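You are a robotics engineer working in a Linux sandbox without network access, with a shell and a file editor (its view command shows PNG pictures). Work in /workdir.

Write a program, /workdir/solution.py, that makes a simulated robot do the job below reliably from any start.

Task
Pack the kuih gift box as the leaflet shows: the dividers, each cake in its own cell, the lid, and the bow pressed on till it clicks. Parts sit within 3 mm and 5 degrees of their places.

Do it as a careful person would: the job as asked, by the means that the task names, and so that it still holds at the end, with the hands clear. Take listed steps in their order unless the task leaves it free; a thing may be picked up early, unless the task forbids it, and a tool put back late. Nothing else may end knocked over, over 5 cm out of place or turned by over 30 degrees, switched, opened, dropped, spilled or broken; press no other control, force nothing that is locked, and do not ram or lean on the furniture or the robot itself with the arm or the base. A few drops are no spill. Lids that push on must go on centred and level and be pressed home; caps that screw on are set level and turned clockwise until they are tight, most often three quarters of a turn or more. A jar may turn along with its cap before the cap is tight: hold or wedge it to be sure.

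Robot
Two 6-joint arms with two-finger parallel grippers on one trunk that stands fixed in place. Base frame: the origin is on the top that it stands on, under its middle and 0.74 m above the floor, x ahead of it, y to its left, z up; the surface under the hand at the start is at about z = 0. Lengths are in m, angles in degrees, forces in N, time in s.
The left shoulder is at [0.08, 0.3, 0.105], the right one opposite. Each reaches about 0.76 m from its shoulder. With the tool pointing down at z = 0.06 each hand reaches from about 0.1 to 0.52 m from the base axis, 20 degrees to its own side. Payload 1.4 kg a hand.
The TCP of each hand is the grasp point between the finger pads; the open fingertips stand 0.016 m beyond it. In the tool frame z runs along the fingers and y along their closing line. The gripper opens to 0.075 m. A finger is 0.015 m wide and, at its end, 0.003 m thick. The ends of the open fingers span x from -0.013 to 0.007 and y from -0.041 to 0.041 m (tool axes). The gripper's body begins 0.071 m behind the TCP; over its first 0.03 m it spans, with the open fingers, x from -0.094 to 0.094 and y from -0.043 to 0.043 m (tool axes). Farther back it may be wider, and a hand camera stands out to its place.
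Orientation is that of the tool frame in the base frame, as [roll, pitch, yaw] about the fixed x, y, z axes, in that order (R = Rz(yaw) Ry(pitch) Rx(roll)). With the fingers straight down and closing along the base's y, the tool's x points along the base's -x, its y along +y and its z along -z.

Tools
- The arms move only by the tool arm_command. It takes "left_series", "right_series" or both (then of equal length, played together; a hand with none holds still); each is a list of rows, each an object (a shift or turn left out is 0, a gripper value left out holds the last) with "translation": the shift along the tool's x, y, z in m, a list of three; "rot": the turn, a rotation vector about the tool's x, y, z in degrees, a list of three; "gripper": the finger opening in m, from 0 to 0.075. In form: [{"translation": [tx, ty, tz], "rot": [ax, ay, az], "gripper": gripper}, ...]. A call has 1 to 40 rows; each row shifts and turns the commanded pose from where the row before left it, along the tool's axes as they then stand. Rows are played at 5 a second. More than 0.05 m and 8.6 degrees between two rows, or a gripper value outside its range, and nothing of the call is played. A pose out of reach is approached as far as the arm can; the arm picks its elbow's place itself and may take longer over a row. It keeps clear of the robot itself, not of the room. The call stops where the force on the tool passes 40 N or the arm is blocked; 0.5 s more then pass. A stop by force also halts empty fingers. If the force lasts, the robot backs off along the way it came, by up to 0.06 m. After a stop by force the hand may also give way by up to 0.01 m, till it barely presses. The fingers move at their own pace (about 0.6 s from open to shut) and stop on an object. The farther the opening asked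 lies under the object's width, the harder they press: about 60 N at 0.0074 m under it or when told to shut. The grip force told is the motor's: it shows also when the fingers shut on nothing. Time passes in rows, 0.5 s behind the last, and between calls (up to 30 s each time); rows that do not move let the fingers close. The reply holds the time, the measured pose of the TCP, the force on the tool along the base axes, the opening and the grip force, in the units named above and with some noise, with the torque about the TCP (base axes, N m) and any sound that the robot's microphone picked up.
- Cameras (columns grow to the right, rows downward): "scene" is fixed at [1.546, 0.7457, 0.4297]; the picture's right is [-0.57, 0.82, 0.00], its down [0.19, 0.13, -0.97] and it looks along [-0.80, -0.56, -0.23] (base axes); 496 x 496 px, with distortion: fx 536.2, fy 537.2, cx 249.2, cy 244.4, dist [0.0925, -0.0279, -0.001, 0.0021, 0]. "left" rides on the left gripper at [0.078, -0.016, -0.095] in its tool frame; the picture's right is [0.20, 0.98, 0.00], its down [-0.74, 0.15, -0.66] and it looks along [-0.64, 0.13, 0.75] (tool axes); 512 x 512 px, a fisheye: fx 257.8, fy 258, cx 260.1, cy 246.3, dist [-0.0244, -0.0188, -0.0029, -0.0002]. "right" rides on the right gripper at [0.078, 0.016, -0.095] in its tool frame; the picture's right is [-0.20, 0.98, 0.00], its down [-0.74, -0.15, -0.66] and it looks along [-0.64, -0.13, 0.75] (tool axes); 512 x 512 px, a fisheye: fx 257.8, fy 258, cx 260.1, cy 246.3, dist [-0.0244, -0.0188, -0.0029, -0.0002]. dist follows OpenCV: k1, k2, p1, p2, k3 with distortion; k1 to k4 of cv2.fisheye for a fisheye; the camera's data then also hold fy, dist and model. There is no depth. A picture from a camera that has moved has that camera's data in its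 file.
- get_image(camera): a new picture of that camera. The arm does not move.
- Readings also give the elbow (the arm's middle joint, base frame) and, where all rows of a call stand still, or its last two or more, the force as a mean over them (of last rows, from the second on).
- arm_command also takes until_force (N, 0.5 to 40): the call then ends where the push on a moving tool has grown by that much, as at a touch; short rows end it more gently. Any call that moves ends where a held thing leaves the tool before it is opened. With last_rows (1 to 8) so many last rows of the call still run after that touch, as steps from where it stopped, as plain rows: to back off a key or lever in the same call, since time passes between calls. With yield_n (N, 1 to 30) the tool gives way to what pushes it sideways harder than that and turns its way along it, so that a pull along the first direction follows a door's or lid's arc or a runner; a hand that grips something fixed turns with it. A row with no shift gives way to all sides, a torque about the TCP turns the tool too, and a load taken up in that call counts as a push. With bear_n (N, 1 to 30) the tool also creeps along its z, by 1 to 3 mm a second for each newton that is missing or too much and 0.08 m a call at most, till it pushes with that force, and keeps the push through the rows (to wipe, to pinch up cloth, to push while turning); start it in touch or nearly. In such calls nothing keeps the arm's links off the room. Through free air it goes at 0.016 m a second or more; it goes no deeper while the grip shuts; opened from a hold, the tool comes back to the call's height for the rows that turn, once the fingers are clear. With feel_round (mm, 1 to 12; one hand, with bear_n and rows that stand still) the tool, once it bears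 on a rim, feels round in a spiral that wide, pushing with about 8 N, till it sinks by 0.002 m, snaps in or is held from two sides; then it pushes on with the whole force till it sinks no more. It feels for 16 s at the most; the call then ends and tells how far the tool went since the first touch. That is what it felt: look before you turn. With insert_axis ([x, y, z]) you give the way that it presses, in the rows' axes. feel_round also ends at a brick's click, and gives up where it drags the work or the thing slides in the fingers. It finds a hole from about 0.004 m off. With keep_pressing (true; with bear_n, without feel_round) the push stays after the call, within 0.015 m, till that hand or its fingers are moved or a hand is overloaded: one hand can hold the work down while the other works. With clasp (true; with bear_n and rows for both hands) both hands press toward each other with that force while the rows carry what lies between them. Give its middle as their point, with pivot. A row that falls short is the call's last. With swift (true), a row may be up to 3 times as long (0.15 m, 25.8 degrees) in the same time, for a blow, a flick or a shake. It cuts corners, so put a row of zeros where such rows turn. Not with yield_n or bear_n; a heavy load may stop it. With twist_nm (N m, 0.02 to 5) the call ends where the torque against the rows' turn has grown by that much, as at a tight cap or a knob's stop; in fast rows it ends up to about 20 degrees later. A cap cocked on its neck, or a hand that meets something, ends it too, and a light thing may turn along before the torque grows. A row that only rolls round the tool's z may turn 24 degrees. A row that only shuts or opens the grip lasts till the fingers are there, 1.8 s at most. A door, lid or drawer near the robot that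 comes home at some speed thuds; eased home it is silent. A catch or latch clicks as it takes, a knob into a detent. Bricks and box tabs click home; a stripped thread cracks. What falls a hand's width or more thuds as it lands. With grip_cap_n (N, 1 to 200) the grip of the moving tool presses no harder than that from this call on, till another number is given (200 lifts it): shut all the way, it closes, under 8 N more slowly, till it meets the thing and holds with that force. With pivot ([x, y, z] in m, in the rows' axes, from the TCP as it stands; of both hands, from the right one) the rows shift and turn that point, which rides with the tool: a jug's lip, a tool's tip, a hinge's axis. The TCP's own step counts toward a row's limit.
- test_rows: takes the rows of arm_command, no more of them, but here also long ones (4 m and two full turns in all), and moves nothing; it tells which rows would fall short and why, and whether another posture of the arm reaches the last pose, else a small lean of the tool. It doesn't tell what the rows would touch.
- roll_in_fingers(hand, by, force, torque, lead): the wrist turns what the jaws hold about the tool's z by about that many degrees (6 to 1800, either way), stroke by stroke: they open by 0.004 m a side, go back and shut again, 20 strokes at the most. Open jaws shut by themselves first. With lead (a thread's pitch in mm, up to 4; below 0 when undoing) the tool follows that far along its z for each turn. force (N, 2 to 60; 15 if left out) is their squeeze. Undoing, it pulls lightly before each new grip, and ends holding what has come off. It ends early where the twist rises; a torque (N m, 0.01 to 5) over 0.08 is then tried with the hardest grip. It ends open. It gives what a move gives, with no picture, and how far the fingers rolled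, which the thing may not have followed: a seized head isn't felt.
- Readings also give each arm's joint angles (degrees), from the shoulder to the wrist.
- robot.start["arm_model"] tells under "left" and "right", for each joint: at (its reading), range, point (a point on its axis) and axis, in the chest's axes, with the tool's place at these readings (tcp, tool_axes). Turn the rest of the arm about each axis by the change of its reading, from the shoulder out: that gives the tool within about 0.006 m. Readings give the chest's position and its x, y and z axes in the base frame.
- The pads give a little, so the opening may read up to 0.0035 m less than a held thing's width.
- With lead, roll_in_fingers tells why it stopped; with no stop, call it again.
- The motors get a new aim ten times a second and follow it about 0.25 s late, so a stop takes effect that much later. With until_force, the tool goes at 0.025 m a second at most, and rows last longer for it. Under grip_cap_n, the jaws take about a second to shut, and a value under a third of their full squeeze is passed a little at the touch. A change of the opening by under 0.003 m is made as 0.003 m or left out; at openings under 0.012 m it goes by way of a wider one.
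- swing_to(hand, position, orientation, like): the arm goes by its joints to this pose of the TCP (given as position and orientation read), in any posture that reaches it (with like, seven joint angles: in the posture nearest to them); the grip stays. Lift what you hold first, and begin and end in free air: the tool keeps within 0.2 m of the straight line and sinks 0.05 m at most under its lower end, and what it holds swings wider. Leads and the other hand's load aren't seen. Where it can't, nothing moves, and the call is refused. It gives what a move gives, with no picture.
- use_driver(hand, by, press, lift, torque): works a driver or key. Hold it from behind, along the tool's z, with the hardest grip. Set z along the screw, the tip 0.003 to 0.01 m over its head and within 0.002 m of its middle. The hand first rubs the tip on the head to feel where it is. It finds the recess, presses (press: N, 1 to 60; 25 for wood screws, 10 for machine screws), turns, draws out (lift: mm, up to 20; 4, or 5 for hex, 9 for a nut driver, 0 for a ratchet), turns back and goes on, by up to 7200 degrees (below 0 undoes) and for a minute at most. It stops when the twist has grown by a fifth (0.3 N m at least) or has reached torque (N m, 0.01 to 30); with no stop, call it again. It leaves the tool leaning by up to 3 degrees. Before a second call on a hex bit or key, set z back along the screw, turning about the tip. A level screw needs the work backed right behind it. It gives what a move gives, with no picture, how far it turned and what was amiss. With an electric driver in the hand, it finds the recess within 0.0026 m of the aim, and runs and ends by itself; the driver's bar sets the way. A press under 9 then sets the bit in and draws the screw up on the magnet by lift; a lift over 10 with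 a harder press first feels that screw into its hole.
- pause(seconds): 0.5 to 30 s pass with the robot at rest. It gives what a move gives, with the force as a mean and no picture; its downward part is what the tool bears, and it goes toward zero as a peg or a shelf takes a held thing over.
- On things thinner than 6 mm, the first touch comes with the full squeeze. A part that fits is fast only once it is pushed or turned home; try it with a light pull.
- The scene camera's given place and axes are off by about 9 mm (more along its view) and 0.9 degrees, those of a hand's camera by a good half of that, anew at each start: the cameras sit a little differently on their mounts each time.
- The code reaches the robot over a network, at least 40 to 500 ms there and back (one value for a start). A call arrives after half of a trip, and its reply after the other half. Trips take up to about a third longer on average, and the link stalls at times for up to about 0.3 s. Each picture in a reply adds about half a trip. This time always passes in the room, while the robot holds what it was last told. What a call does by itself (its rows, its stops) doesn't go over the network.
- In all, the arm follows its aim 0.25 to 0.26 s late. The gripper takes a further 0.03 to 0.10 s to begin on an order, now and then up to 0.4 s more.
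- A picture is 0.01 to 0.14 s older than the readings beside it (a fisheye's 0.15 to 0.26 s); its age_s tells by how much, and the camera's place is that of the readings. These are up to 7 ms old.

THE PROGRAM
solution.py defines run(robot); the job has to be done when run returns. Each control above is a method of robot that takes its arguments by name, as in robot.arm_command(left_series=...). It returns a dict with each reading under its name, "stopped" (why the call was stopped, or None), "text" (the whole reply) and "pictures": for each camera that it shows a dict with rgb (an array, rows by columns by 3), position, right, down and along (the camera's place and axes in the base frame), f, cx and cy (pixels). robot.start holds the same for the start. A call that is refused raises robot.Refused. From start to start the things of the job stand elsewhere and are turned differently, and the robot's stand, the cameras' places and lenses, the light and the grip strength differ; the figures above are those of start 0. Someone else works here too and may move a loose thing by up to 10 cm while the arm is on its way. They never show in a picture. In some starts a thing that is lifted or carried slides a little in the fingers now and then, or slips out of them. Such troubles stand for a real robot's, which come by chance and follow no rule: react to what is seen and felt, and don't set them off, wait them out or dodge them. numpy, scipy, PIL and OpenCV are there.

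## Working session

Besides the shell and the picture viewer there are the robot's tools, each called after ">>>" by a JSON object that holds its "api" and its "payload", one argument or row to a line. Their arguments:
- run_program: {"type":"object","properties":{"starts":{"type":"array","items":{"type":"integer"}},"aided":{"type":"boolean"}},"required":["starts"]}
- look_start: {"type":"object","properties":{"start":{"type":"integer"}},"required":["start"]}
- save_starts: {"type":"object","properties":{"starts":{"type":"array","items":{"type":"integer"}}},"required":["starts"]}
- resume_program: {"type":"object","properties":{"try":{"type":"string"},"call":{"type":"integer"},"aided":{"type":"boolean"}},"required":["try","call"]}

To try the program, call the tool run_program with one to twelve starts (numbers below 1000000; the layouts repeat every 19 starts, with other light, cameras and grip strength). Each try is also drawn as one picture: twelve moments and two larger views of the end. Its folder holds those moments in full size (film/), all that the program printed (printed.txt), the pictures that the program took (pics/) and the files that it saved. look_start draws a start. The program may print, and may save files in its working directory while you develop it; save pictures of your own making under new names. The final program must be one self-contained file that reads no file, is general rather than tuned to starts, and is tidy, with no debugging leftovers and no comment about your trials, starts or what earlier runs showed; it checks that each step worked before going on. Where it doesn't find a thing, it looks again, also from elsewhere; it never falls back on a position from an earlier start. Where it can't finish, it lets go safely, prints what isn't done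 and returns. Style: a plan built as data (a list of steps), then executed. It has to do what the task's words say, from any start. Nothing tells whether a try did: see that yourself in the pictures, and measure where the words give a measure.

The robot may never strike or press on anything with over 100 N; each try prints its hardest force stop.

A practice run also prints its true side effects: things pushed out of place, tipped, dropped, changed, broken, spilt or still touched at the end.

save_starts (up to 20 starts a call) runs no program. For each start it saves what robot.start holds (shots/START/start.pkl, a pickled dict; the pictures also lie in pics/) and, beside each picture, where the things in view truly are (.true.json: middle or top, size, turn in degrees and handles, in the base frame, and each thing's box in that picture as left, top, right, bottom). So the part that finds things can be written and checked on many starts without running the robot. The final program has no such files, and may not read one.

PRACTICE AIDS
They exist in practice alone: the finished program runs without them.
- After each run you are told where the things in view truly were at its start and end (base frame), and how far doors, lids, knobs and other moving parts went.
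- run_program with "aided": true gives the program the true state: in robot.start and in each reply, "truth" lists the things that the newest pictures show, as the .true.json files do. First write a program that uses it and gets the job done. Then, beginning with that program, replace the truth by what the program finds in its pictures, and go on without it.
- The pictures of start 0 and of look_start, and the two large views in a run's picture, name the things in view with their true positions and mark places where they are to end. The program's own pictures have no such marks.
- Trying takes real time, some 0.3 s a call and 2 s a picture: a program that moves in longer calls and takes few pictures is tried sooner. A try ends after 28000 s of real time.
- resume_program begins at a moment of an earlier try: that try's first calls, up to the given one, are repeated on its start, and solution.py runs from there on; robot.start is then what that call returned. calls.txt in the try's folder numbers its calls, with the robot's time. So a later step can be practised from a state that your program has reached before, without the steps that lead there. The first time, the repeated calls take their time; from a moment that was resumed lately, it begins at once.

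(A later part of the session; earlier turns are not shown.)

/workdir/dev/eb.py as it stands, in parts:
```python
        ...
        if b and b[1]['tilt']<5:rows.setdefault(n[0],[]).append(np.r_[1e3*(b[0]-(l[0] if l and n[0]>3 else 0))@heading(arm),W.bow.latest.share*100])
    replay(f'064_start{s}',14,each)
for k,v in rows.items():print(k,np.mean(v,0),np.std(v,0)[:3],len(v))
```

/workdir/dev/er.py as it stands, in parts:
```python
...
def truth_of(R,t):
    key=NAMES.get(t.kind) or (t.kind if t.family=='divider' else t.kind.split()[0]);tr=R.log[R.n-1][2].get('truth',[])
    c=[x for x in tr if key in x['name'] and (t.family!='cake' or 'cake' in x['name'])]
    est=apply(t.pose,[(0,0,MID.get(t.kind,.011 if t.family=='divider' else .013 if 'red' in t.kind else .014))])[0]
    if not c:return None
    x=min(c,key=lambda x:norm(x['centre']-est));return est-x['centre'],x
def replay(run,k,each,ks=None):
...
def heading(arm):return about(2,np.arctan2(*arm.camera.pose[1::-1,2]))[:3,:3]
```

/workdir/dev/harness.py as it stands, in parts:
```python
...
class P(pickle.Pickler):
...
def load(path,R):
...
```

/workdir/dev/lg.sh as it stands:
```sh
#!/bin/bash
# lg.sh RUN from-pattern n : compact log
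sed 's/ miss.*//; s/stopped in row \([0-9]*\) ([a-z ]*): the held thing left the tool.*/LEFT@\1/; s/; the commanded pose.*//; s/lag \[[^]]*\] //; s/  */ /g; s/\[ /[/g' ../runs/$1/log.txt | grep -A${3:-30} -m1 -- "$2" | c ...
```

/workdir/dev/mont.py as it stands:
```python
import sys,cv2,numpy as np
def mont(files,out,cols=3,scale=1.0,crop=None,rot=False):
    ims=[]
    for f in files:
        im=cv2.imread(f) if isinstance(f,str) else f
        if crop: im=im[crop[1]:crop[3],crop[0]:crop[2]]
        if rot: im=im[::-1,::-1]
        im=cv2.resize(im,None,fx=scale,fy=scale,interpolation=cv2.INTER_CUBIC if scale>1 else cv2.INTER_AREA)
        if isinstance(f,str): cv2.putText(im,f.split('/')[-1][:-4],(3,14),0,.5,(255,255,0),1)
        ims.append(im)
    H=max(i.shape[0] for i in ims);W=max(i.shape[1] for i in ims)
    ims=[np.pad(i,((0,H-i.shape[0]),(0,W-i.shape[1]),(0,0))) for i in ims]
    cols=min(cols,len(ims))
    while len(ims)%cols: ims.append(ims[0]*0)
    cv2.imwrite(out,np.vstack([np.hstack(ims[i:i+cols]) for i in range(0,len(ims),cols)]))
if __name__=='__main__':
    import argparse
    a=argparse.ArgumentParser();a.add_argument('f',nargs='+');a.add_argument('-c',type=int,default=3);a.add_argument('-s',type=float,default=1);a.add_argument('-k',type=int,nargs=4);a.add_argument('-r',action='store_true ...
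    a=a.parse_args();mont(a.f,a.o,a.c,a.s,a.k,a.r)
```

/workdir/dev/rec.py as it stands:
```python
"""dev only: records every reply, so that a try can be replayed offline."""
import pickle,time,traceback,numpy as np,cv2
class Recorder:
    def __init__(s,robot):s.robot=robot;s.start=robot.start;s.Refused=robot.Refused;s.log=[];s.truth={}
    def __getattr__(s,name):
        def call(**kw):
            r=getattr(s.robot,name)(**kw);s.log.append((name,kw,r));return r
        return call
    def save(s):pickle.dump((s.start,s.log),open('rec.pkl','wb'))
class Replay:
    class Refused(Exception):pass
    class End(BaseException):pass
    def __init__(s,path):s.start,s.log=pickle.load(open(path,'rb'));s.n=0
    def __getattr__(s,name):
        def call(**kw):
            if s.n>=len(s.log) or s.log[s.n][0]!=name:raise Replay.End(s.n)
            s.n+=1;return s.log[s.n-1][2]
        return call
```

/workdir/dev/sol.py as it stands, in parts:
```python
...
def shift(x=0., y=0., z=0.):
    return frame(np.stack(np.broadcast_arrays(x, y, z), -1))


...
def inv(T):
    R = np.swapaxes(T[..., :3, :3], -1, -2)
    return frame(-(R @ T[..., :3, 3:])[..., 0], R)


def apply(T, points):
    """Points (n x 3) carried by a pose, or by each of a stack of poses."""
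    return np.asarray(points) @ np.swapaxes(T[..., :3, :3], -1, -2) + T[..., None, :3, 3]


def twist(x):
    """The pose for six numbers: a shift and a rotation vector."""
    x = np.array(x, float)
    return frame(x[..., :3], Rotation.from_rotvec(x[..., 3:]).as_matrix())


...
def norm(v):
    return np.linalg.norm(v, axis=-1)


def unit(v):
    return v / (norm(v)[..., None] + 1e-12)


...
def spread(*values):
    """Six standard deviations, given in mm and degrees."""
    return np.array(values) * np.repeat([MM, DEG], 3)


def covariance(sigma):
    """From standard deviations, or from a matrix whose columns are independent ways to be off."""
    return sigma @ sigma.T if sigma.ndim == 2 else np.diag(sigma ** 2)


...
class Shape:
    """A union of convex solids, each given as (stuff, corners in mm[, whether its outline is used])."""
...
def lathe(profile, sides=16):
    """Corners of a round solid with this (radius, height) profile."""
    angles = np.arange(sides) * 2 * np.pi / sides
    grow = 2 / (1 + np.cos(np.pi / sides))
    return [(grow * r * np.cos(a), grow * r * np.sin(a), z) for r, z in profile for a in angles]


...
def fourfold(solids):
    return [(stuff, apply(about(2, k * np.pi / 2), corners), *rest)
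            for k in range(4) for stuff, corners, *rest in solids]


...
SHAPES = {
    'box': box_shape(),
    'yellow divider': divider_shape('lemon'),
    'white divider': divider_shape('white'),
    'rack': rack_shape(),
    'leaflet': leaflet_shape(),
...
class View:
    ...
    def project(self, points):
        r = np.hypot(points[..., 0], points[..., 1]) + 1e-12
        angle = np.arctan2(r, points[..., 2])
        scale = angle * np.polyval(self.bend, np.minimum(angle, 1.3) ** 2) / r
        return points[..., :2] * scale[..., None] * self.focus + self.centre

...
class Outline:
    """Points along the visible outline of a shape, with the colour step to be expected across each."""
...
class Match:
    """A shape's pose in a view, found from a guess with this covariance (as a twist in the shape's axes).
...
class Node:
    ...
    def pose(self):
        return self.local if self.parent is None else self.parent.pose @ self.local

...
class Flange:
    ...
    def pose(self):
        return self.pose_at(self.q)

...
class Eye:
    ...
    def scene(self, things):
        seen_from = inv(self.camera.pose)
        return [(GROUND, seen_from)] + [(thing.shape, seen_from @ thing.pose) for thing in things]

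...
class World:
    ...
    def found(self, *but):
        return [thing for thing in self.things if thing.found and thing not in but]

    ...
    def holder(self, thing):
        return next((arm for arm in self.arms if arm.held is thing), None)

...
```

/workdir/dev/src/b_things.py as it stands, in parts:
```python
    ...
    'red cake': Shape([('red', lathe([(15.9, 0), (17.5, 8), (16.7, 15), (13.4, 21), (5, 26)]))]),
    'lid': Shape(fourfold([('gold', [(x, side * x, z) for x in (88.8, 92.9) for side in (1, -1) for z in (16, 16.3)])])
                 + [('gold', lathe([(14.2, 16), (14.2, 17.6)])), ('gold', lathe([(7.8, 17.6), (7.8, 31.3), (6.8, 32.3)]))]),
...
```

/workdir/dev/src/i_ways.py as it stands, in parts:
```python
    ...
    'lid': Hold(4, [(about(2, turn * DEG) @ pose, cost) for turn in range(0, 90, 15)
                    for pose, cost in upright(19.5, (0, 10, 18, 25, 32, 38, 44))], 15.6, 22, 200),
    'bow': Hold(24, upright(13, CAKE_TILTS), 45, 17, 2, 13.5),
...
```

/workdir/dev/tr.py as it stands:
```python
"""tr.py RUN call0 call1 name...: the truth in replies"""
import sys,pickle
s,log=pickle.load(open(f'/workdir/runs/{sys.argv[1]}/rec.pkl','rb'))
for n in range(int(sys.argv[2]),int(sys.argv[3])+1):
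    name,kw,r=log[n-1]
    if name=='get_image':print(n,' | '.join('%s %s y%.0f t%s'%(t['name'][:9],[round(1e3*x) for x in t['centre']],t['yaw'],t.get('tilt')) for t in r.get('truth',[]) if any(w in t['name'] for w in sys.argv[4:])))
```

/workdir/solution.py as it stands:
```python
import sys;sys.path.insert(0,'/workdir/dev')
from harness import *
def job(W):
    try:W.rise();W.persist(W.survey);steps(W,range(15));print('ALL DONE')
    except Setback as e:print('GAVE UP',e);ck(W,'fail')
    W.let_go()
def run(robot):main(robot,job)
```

```bash
cd /workdir/dev; cat > eb2.py <<'E'
from er import *
import sol
exec(sys.argv[1] if len(sys.argv)>1 else '')
for s in (0,3,7,10,11,16):
    n=[0];out=[]
    def each(W,R,arm,w):
        n[0]+=1
        if n[0]>6:raise Replay.End()
        b,l=truth_of(R,W.bow),truth_of(R,W.lid);H=heading(arm)
        if n[0] in(2,3,4,6):out.append('%d b%s l%s'%(n[0],b and 1e3*b[0]@H,l and n[0]>3 and 1e3*l[0]@H))
    replay(f'064_start{s}',14,each);print(s,*out)
E
python3 eb2.py | sed 's/  */ /g; s/\[ /[/g; s/lFalse//g; s/lNone//g'; R=../runs/064_start7; ls $R/L*.jpg | tail -9 | head -6 | tr '\n' ' '; python3 mont.py $(ls $R/L*.jpg | tail -9 | head -6) -c 6 -s 1.1 -k 400 440 620 740
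```

```text
0 2 b[5.6 1.5 -0.3]  3 b[4.8 1.3 -0.6]  4 b[5.1 0.5 -0.3] l[6.5 -0.7 -2. ] 6 b[4.3 0. -0.5] l[6.5 -0.6 -1.9]
3 2 b[4.2 0.6 -0.3]  3 b[4.1 1.1 0.8]  4 b[-0.4 -1.7 0.5] l[0.9 -1.9 -1.5] 6 b[-1.3 -1.8 0.4] l[0.9 -2.1 -1.4]
7 2 b[-10.2 -3.2 -0.4]  3 b[-10. -2.8 0.2]  4 b[-13.3 -0.4 -0.5] l[-11.5 -0.1 -2. ] 6 b[-13.3 -0.6 0.3] l[-11.5 0.1 -1.9]
10 2 b[-1.2 -0.3 -0.2]  3 b[-2.6 0.8 1.4]  4 b[0.1 -1. 1. ] l[1.7 -1.3 -1.2] 6 b[-0.1 -2.3 1.1] l[1.7 -1.4 -1.1]
11 2 b[2.5 2. -0.2]  3 b[2.2 0.5 -0.1]  4 b[0.4 1.8 0.1] l[1.3 1.2 -1.6] 6 b[0.6 1. -0.1] l[1.5 1.2 -1.6]
16 2 b[-2.7 1.6 -0.4]  3 b[-3.1 1.8 -0.3]  4 b[-3.5 1.8 0.5] l[-1.4 2. -1.5] 6 b[-3.6 1.4 0.9] l[-1.5 1.9 -1.4]
../runs/064_start7/L111.jpg ../runs/064_start7/L112.jpg ../runs/064_start7/L113.jpg ../runs/064_start7/L114.jpg ../runs/064_start7/L115.jpg ../runs/064_start7/L116.jpg 
```

View /workdir/dev/v.png

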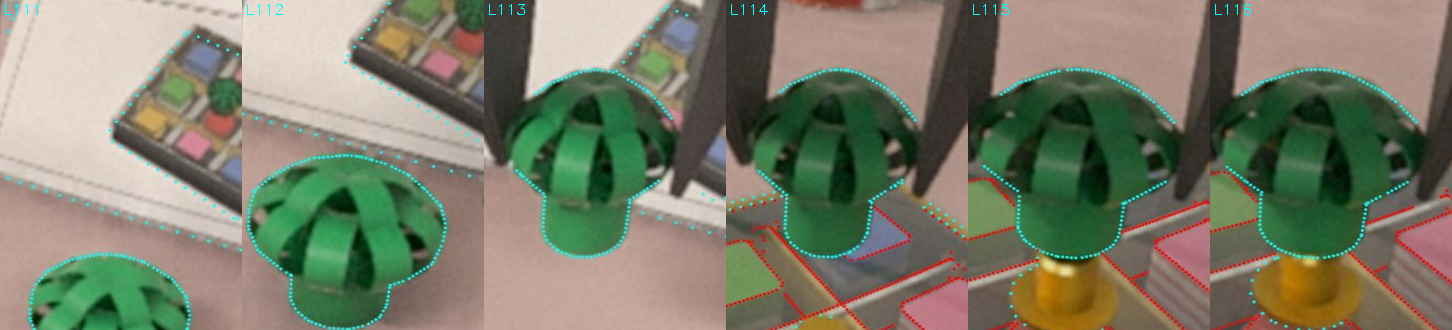

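```bash
cd /workdir/dev; grep -h 'SITS lid' ../runs/064_*/log.txt; cat > el.py <<'E'
from er import *
import sol
from scipy.optimize import least_squares
data=[]
for s in (0,3,7,10,11,16):
    def each(W,R,arm,w):
        l=truth_of(R,W.lid)
        if W.lid.seen==W.looks and l and l[1]['tilt']<1 and norm(arm.camera.pose[:3,3]-W.lid.pose[:3,3])<.3 and not W.holder(W.lid):
            data.append((s,W.looks,W.lid.parent is W.box,arm.view,inv(arm.camera.pose),W.lid.pose.copy(),arm.scene(W.found(W.lid)),W.box.pose.copy()))
        if W.holder(W.bow) and W.looks>data[-1][1]-1 and arm.opening>.04:raise Replay.End()
    replay(f'064_start{s}',13,each,[13,14])
for d in data:d[3].__dict__.pop('tints',0)
pickle.dump(data,open('/tmp/lid.pkl','wb'));print([(d[0],d[1],d[2]) for d in data])
E
python3 el.py
```

```text
SITS lid True [-2.6  0.7 -2.1] 1.2 0.6
SITS lid True [-2.7 -0.7 -1.3] 0.2 -0.1
SITS lid True [ 0.4 -2.2 -1.2] 0.5 0.0
SITS lid True [-1.8 -1.7 -2. ] 0.2 0.0
SITS lid True [-1.4 -1.3 -1.3] 0.9 0.3
SITS lid True [-1.4  1.6 -1.9] 0.2 0.1
Setback: the grip on the lid is amiss
Setback: the box is not seen
Setback: the box is not seen
Setback: the box is not seen
Setback: the box is not seen
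Setback: the box is not seen
Setback: the grip on the lid is amiss
Setback: the grip on the lid is amiss
Setback: the box is not seen
[(0, 124, False), (0, 125, False), (0, 126, False), (0, 127, False), (0, 128, False), (0, 133, True), (0, 137, True), (0, 138, True), (3, 146, False), (3, 147, False), (3, 175, True), (3, 179, True), (3, 180, True), (7, 101, False), (7, 102, False), (7, 110, True), (7, 114, True), (7, 115, True), (10, 130, False), (10, 133, False), (10, 134, False), (10, 135, False), (10, 136, False), (10, 137, False), (10, 138, False), (10, 139, False), (10, 140, False), (10, 145, True), (10, 146, True), (10, 150, True), (10, 151, True), (11, 122, False), (11, 123, False), (11, 135, True), (11, 139, True), (11, 140, True), (16, 99, False), (16, 100, False), (16, 105, True), (16, 109, True), (16, 110, True)]
```

```bash
cd /workdir/dev; python3 - <<'E'
from harness import *
data=pickle.load(open('/tmp/lid.pkl','rb'));ims=[]
for d in data:
    if (d[0],d[1]) in((7,110),(16,105)):
        s,k,on,v,Ci,L,scene,B=d
        im=cv2.resize((255*np.clip(v.image[...,::-1]/255.,0,1)**.8).astype(np.uint8),None,fx=3,fy=3,interpolation=cv2.INTER_CUBIC)
        pose=Ci@B@shift(z=.026);o=Outline(v,SHAPES['lid'],pose,scene)
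        for p in v.project(apply(pose,o.points))[::2]:cv2.circle(im,tuple(int(x) for x in np.round(((p+.5)*3-.5)*16)),12,(255,255,0),-1,cv2.LINE_AA,4)
        ims.append(im[::-1,::-1][800:1400,0:1536])
cv2.imwrite('v.png',np.vstack(ims))
E
```

```text
(no output)
```

View /workdir/dev/v.png

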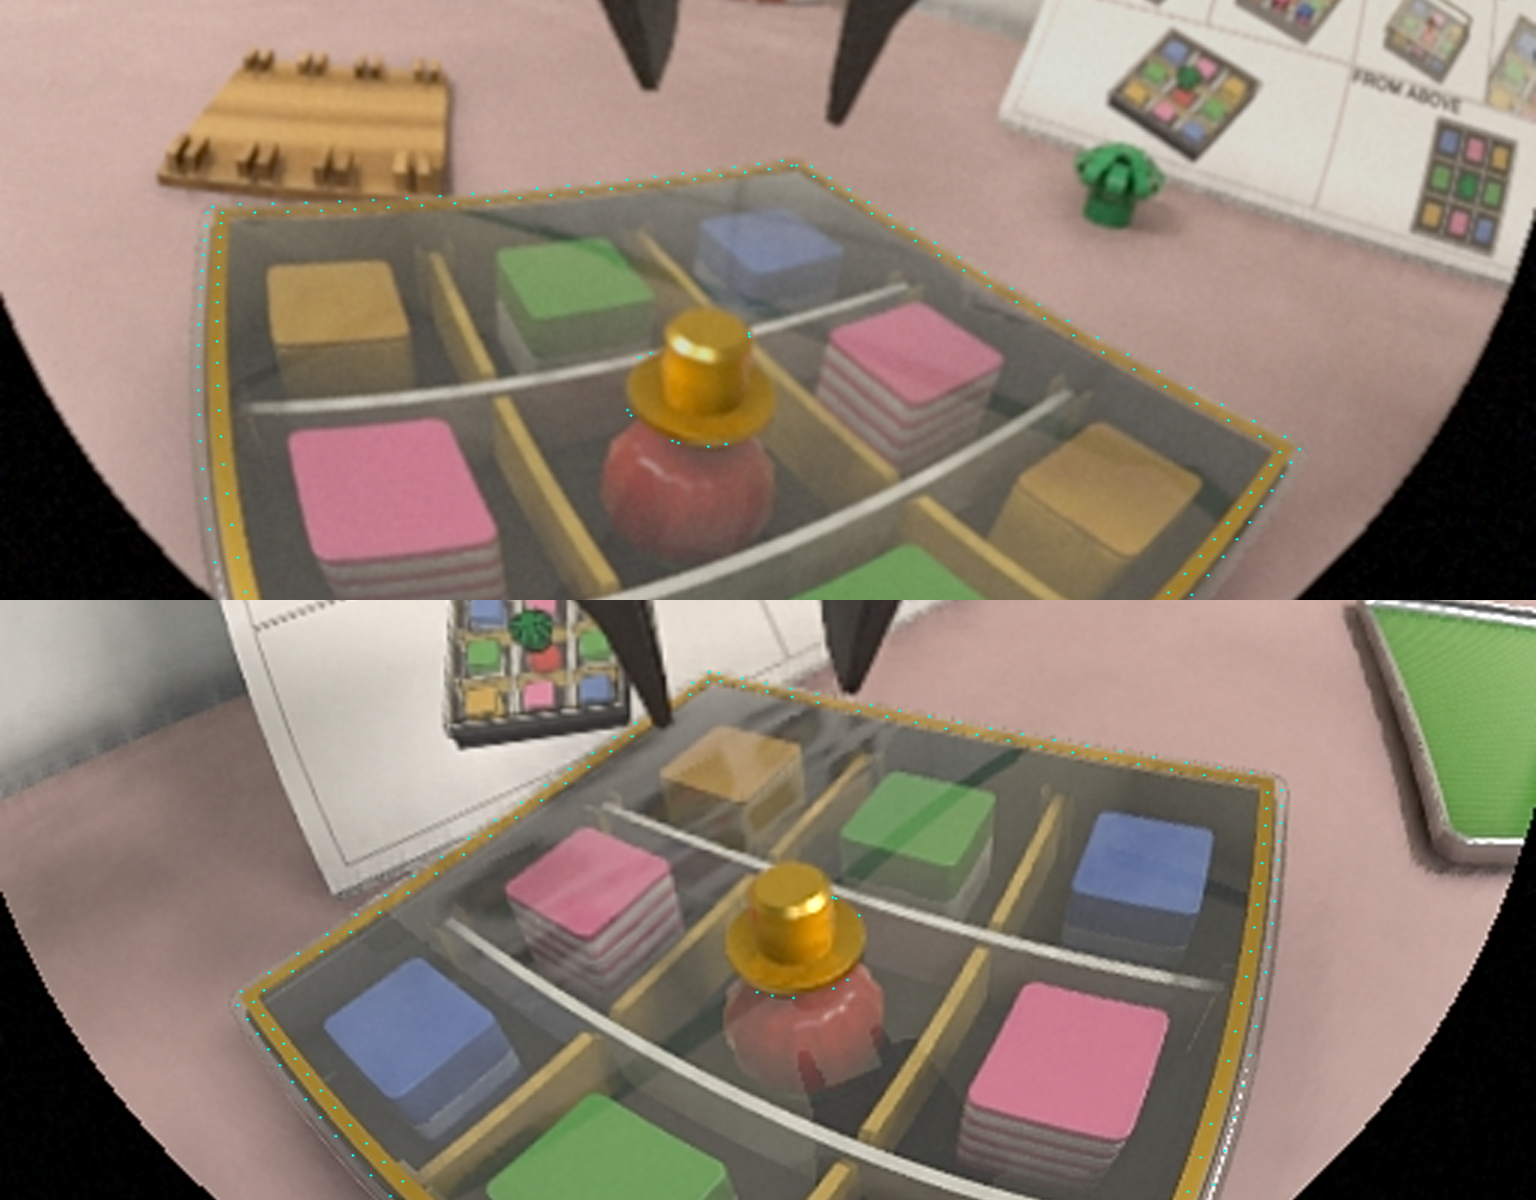

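```bash
cd /workdir/dev; cat > /tmp/f.py <<'E'
from harness import *
data=pickle.load(open('/tmp/lid.pkl','rb'))
def lid(a,b,z=16,fr=14.2,sr=7.8):return Shape(fourfold([('gold', [(x, side * x, zz) for x in (a,b) for side in (1, -1) for zz in (z, z+.3)])])+ [('gold', lathe([(fr, 16), (fr, 17.6)])), ('gold', lathe([(sr, 17.6), (sr, 31.3), (sr-1, 32.3)]))])
for p in [(88.8,92.9),(88,92),(88,91.5),(87.5,91.5),(87.5,92),(87,91),(88,92,16,14,7.6)]:
    S=lid(*p);on=[];off=[]
    for s,k,seated,v,Ci,L,scene,B in data:
        G=B@shift(z=.026) if seated else L
        m=Match(v,S,Ci@G,covariance(spread(3,3,3,1,1,2)),scene);P=G@twist(m.offset)
        f=inv(Ci)[:3,2]*[1,1,0];f=unit(f)
        (on if seated else off).append([1e3*(P-G)[:3,3]@f,1e3*(P-G)[2,3] if seated else 1e3*P[2,3],m.share*100,np.median(abs(m.miss))*10 if m.share else 9])
    print(p,'seated',np.mean(on,0),np.std(on,0)[:2],'table',np.median(off,0))
E
python3 - < /tmp/f.py
```

```text
(88.8, 92.9) seated [ 1.9 -1.2 82.2  2.6] [0.6 0.7] table [ 0.1 -1.  75.6  3. ]
(88, 92) seated [ 0.9 -0.4 81.1  2.5] [0.7 0.5] table [-1.1 -0.1 75.8  2.9]
(88, 91.5) seated [ 0.6 -0.2 77.5  4.2] [0.8 0.8] table [-1.4  0.2 69.9  4.4]
(87.5, 91.5) seated [ 0.3  0.1 80.9  2.5] [0.7 0.6] table [-1.8  0.4 75.5  2.9]
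(87.5, 92) seated [ 0.5 -0.5 83.3  2.9] [0.6 0.9] table [-1.4  0.1 77.   4.8]
(87, 91) seated [-0.2  0.5 81.   2.5] [1.3 0.8] table [-2.5  0.8 75.5  2.8]
(88, 92, 16, 14, 7.6) seated [ 1.2 -0.7 81.2  2.5] [1.3 0.8] table [-1.1 -0.1 75.1  2.7]
```

```bash
cd /workdir/dev; sed -i 's/for x in (88.8, 92.9)/for x in (87.6, 91.6)/' src/b_things.py; W=150 ./lg.sh 064_start10 'CK 13' 48 | tail -42 | grep -v WAY\\\|SITS; python3 tr.py 064_start10 445 480 lid
```

```text
look 129 right pc:63/148/1257/2 MISSED pc 
 446 t742 r 8 p [463. -4.1 102.9] F [-6.3 -3.2 -3. ] w50.0 g0.0 
look 130 right pc:83/150/1307/177 
 448 t745 r 7 p [436. 35.9 98. ] F [4.3 2.8 1. ] w50.0 g0.0 
look 131 right rc:38/74/1429/90 
 450 t748 r 9 p [399.4 41.8 102.5] F [2.3 1.2 0.1] w50.0 g0.0 
look 132 right rc:73/86/1143/99 
 452 t752 r 11 p [612.9 -112.5 87. ] F [-7. -2. -1.8] w38.0 g0.0 
look 133 right lid:69/1684/2985/83 
 454 t754 r 7 p [628.9 -108.9 48.1] F [-4.5 -1.8 -1.1] w38.0 g0.1 
look 134 right lid:69/1620/2723/110 
 456 t757 r 4 p [630.5 -108.5 32.2] F [1.9 0.4 1.6] w38.0 g0.0 
 457 t758 r 2 p [630.3 -108.5 32.2] F [-4.1 -1.2 0.1] w26.4 g59.5 
 458 t759 r 2 p [631.6 -108.7 31.4] F [-3.6 -1.6 -0.1] w37.4 g0.1 
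SETBACK the grip on the lid is amiss
 459 t761 r 7 p [632.6 -109.6 80.8] F [-6.6 -1.7 -1.7] w37.4 g0.0 
 460 t763 r 7 p [559.2 -133. 90.8] F [4.9 1.3 0.6] w37.4 g0.1 
look 135 right lid:89/1460/3084/125 
 462 t766 r 7 p [614.8 -111.4 84.7] F [-8.1 -2. -2.2] w37.4 g0.1 
look 136 right lid:71/1690/2835/81 
 464 t769 r 7 p [630.3 -109.1 51.2] F [-8.8 -2.7 -1.1] w37.4 g0.1 
look 137 right lid:71/1605/2674/111 
 466 t771 r 4 p [630.8 -109. 36.3] F [-2.9 -0.8 0.5] w37.4 g0.0 
 467 t772 r 3 p [631.2 -108.1 33.8] F [2.6 0.8 -0.6] w37.4 g0.1 
 468 t773 r 2 p [630.8 -108.2 34. ] F [-0.5 -0.5 -0.5] w26.4 g60.1 
 469 t774 r 2 p [630.7 -108.2 33.9] F [-2.4 -0.8 -0.4] w37.2 g0.0 
SETBACK the grip on the lid is amiss
 470 t776 r 7 p [631.4 -108.2 82.9] F [-10.6 -4.2 -3.3] w37.2 g0.0 
 471 t778 r 7 p [590.1 -152.7 78.7] F [5.6 1.9 0. ] w37.2 g0.0 
look 138 right lid:68/1563/1977/123 
 473 t781 r 8 p [614.7 -112.5 86.4] F [-6.2 -2.6 -1.8] w37.2 g0.0 
445 clear lid [634, -104, 16] y94 t0
447 clear lid [634, -104, 16] y94 t0
449 clear lid [634, -104, 16] y94 t0
451 clear lid [634, -104, 16] y94 t0
453 clear lid [634, -104, 16] y94 t0
455 clear lid [634, -104, 16] y94 t0
461 clear lid [634, -104, 16] y94 t0
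463 clear lid [634, -104, 16] y94 t0
465 clear lid [634, -104, 16] y94 t0
472 clear lid [635, -105, 16] y97 t0
474 clear lid [635, -105, 16] y97 t0
476 clear lid [635, -105, 16] y97 t0
```

```bash
cd /workdir/dev; sed -i 's/upright(19.5, (0, 10/upright(21.5, (0, 10/' src/i_ways.py; for s in 3 7 11 0 10 16; do echo == $s; sed -n '/^CK 13/,/^CK 14/p' ../runs/064_start$s/log.txt | grep 'box:\|SETB' | sed 's/inhand.*//' | cut -c1-90 | head -14; done; R=../runs/064_start3; python3 mont.py $R/L149.jpg $R/L150.jpg $R/L151.jpg -c 3 -s 0.6 -k 100 400 924 1024
```

```text
== 3
look 149 right lid:70/1680/7217/65 box:51/970/7878/83 MISSED rack,bow,rc,yd,yd,yc 
look 150 right lid:73/1650/7420/62 box:54/715/10039/51 MISSED rack,bow,rc,yd,yd,yc 
look 151 right lid:74/1645/7197/60 box:39/750/9153/58 MISSED box,rack,bow,rc,yd,yd,yc 
SETBACK the box is not seen
look 152 right box:33/760/8574/50 MISSED box,rack,bow,rc,yd,yd,yc,gc 
look 153 right box:51/725/14747/99 MISSED rack,bow,rc,yd,yd,yc 
look 154 right lid:71/1655/6833/68 box:53/885/7550/96 MISSED rack,bow,rc,yd,yd,yc 
look 155 right lid:70/1650/6818/66 box:48/710/9231/54 MISSED rack,bow,rc,yd,yd 
look 156 right lid:71/1640/6951/64 box:24/890/6309/34 MISSED box,rack,bow,rc,yd,yd 
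SETBACK the box is not seen
look 157 right box:46/725/10641/75 MISSED box,rack,bow,rc,yd,yd 
look 158 right box:47/765/16367/106 MISSED box,rack,bow,rc,yd,yd,bc 
look 159 right box:48/740/13274/89 MISSED box,rack,bow,rc,yd,yd 
look 161 right lid:71/1685/7515/74 box:53/925/7969/94 MISSED rack,bow,rc,yd,yd,yc 
== 7
look 104 left lid:81/1680/6102/96 box:67/865/8852/50 MISSED bow 
look 105 left lid:79/1660/6103/102 box:47/855/7723/19 MISSED box,rack,bow,rc,yd 
SETBACK the box is not seen
look 106 left box:51/1035/9628/88 MISSED yd 
look 107 left lid:88/1640/4107/105 box:67/755/8128/80 MISSED bow 
look 108 left lid:89/1600/4193/100 box:53/865/7894/79 MISSED rack 
look 109 left lid:86/1595/4194/95 box:49/895/7965/54 MISSED rack,rc,yd 
== 11
look 125 right lid:64/1560/7481/105 box:62/925/10277/96 MISSED rack,yd 
look 126 right lid:65/1605/7209/108 box:41/685/13830/73 MISSED rack,rc,yd,yd,yc 
look 127 right lid:65/1585/7464/105 box:43/960/13468/73 MISSED rack,rc,yd,yd,yc 
SETBACK the box is not seen
look 128 right box:28/635/8168/60 MISSED box,rack,rc,yd,pc,yd,yc,bc,gc 
look 129 right box:39/740/14402/75 MISSED box,rack,rc,yd,gc,yd,yc,bc 
look 130 right box:32/595/9496/49 MISSED box,rack,rc,yd,yd,yc 
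look 132 right lid:64/1515/7621/97 box:66/870/9102/106 MISSED rack,rc,yd 
look 133 right lid:66/1595/7710/106 box:48/945/12593/75 MISSED rack,rc,yd,yd 
look 134 right lid:67/1595/7340/108 box:39/970/14644/66 MISSED rack,rc,yd,yd,yc 
== 0
SETBACK the grip on the lid is amiss
look 130 right lid:73/1580/2364/110 box:49/995/12187/103 MISSED rack,yd 
look 131 right lid:74/1570/2362/110 box:53/945/17789/98 MISSED rack,rc,yc,bc,yd 
look 132 right lid:72/1560/2313/110 box:38/725/20426/92 MISSED rack,rc,yd,yc,bc,yd 
== 10
SETBACK the grip on the lid is amiss
SETBACK the grip on the lid is amiss
look 142 right lid:78/1520/4747/106 box:57/885/10589/102 MISSED rack,yd 
look 143 right lid:77/1510/4827/107 box:60/890/12569/72 MISSED rack,yd 
look 144 right lid:77/1505/4825/106 box:44/920/19396/93 MISSED rack,rc,yd 
== 16
look 102 right lid:93/1600/6357/137 box:61/880/8281/62  
look 103 right lid:93/1610/6259/139 box:57/1005/9318/60 MISSED yd 
look 104 right lid:92/1605/6350/137 box:56/985/8989/61 MISSED yd 
```

View /workdir/dev/v.png

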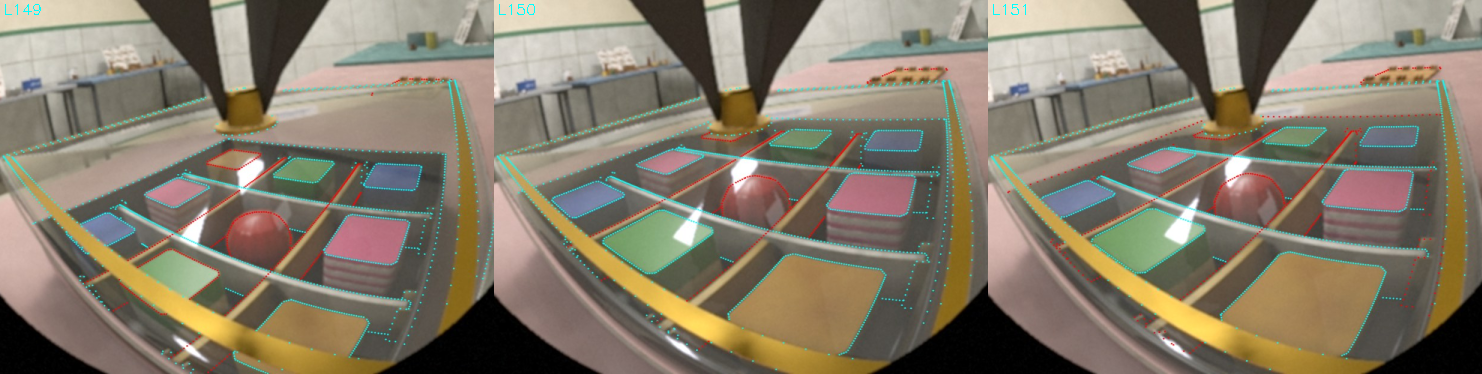

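```bash
cd /workdir/dev; f(){ sed -n "$2p" ../runs/$1/log.txt | sed 's/ miss.*//; s/; the commanded pose.*//; s/  */ /g; s/\[ /[/g; s/inhand \(\[[^ ]* [^ ]* [^ ]*\).*/in\1/' | cut -c1-${W:-150}; }; f 064_start0 256,274; python3 tr.py 064_start0 225 245 pink; echo; f 064_start3 304,320
```

```text
look 68 right pc:81/130/3515/35 in[3.7 -0. 19.8
 229 t369 r 17 p [435.8 -98.7 75.1] lag [-0.7 -0.9 -0.9] F [1. 1. -0.1] w28.8 g2.2 
look 69 right pc:88/128/3606/84 box:64/645/15598/133 in[3.4 0. 19.8
 231 t371 r 2 p [434.5 -98.9 67.2] lag [1.4 -0.9 -4.3] F [1.5 0.1 2.2] w28.8 g1.4 
look 70 right pc:91/134/3607/82 box:55/505/16446/103 in[3.5 0. 19.7
 233 t374 r 7 p [435.2 -99.9 31. ] lag [0.2 0.2 -3.1] F [2.3 0.2 0.3] w28.8 g1.9 
 234 t376 r 3 p [434.8 -100. 28.9] lag [0.2 0.5 -3.1] F [-0.7 -0.2 0.6] w28.8 g2.4 
 235 t377 r 3 p [434.8 -100. 28.8] lag [0.8 0.3 -2.7] F [-0.5 -0.7 0.3] w28.8 g2.1 
 236 t378 r 3 p [437.1 -99.6 28.3] lag [-0.8 0.5 -1.4] F [0.3 -0.6 -0.3] w28.8 g1.7 
 237 t379 r 3 p [435. -98.8 28. ] lag [-0.2 0.9 2.7] F [2.3 0.8 -0.7] w28.8 g1.9 
 238 t380 r 3 p [434.7 -99.8 28. ] lag [1.3 -0.1 3.7] F [-1.3 -0.4 -1.4] w28.8 g1.9 
 239 t381 r 1 p [436. -98.1 25.8] lag [-0.6 -0.6 -1.6] F [2.8 1.9 1.6] w29.1 g3.2 
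 240 t382 r 2 p [436.1 -98.4 25.8] lag [-0.5 -0.8 -1.6] F [-0.9 0.1 -0.3] w40.0 g0.1 
 241 t384 r 8 p [436.6 -98.3 75.7] lag [-0.4 -0.2 3.1] F [-0.1 0.2 -0.2] w40.0 g0.1 
look 71 right pc:99/176/1912/179 box:52/595/15963/110 
 243 t389 r 12 p [436.6 -114.6 125.9] lag [-0.2 -2.1 3.2] F [0.1 -0.2 -1.4] w40.0 g0.0 
look 72 right pc:97/148/1406/179 
SITS pink cake False [-0.3 -2.4 0. ] 0.1 0.1
SETBACK the pink cake does not sit right
228 pink laye [263, 113, 18] y-174 t0 | pink laye [198, 109, 66] y-176 t0
230 pink laye [263, 113, 18] y-174 t0 | pink laye [430, -96, 69] y178 t1
232 pink laye [263, 113, 18] y-174 t0 | pink laye [430, -98, 61] y178 t1
242 pink laye [263, 113, 18] y-174 t0 | pink laye [430, -97, 20] y178 t0
244 pink laye [263, 113, 18] y-174 t0 | pink laye [430, -97, 20] y178 t0

WAY pink cake left 0.9 tilt 12 at [-0. -3.2 21.1]
 273 t531 l 7 p [226.4 13.8 80.8] lag [-0.5 0.1 -1.7] F [0.1 1.6 -0.5] w50.3 g0.0 
look 84 left pc:77/202/2699/115 
 275 t534 l 7 p [223.9 6.3 40.6] lag [-0.1 1.9 -2.9] F [-0.5 0.6 1.5] w50.3 g0.0 
look 85 left pc:94/250/4167/107 
 277 t536 l 4 p [222.5 6.4 26.3] lag [1.5 1.4 -3.7] F [1. 0.3 1.6] w50.3 g0.0 
 278 t538 l 3 p [222.7 7.5 25.2] lag [1.7 0.3 -2.5] F [-0.8 0.6 0.1] w50.3 g0.0 
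 279 t539 l 3 p [224.5 5.3 25.1] lag [1.4 1.6 -1.3] F [-2.2 2.6 -0.6] w50.3 g0.1 
 280 t540 l 3 p [225.2 5.4 26. ] lag [0.4 2. 0.6] F [1.2 -2.5 -0.8] w50.3 g0.1 
 281 t542 l 3 p [223.9 7.5 25.7] lag [-0.4 0.7 0.8] F [0.2 -1.1 -0.3] w50.3 g0.1 
 282 t544 l 2 p [223.7 7.6 25.7] lag [-0.1 0.6 0.9] F [-0.2 -0.3 -0.2] w38.5 g0.1 
 283 t546 l 5 p [223.9 7.8 25.7] lag [-0. 0.6 0.9] F [0.7 -1.6 -0. ] w31.8 g1.7 
 284 t548 l 8 p [224.1 9.8 71.7] lag [-0.2 -1.9 6.5] F [-1.1 0.3 -0.5] w22.9 g0.1 stopped in row 8 (left hand): the held thing left the tool
SETBACK the hand was stopped
 285 t550 l 4 p [224.1 9.8 71.8] lag [0. 0. -0.1] F [0.1 0.1 0.2] w22.9 g0.0 
 286 t552 l 8 p [240.8 4. 105. ] lag [-0.4 1.3 0.1] F [-1.4 1.6 -1.5] w22.9 g0.1 
look 86 left pc:95/194/2672/121 MISSED yd 
```

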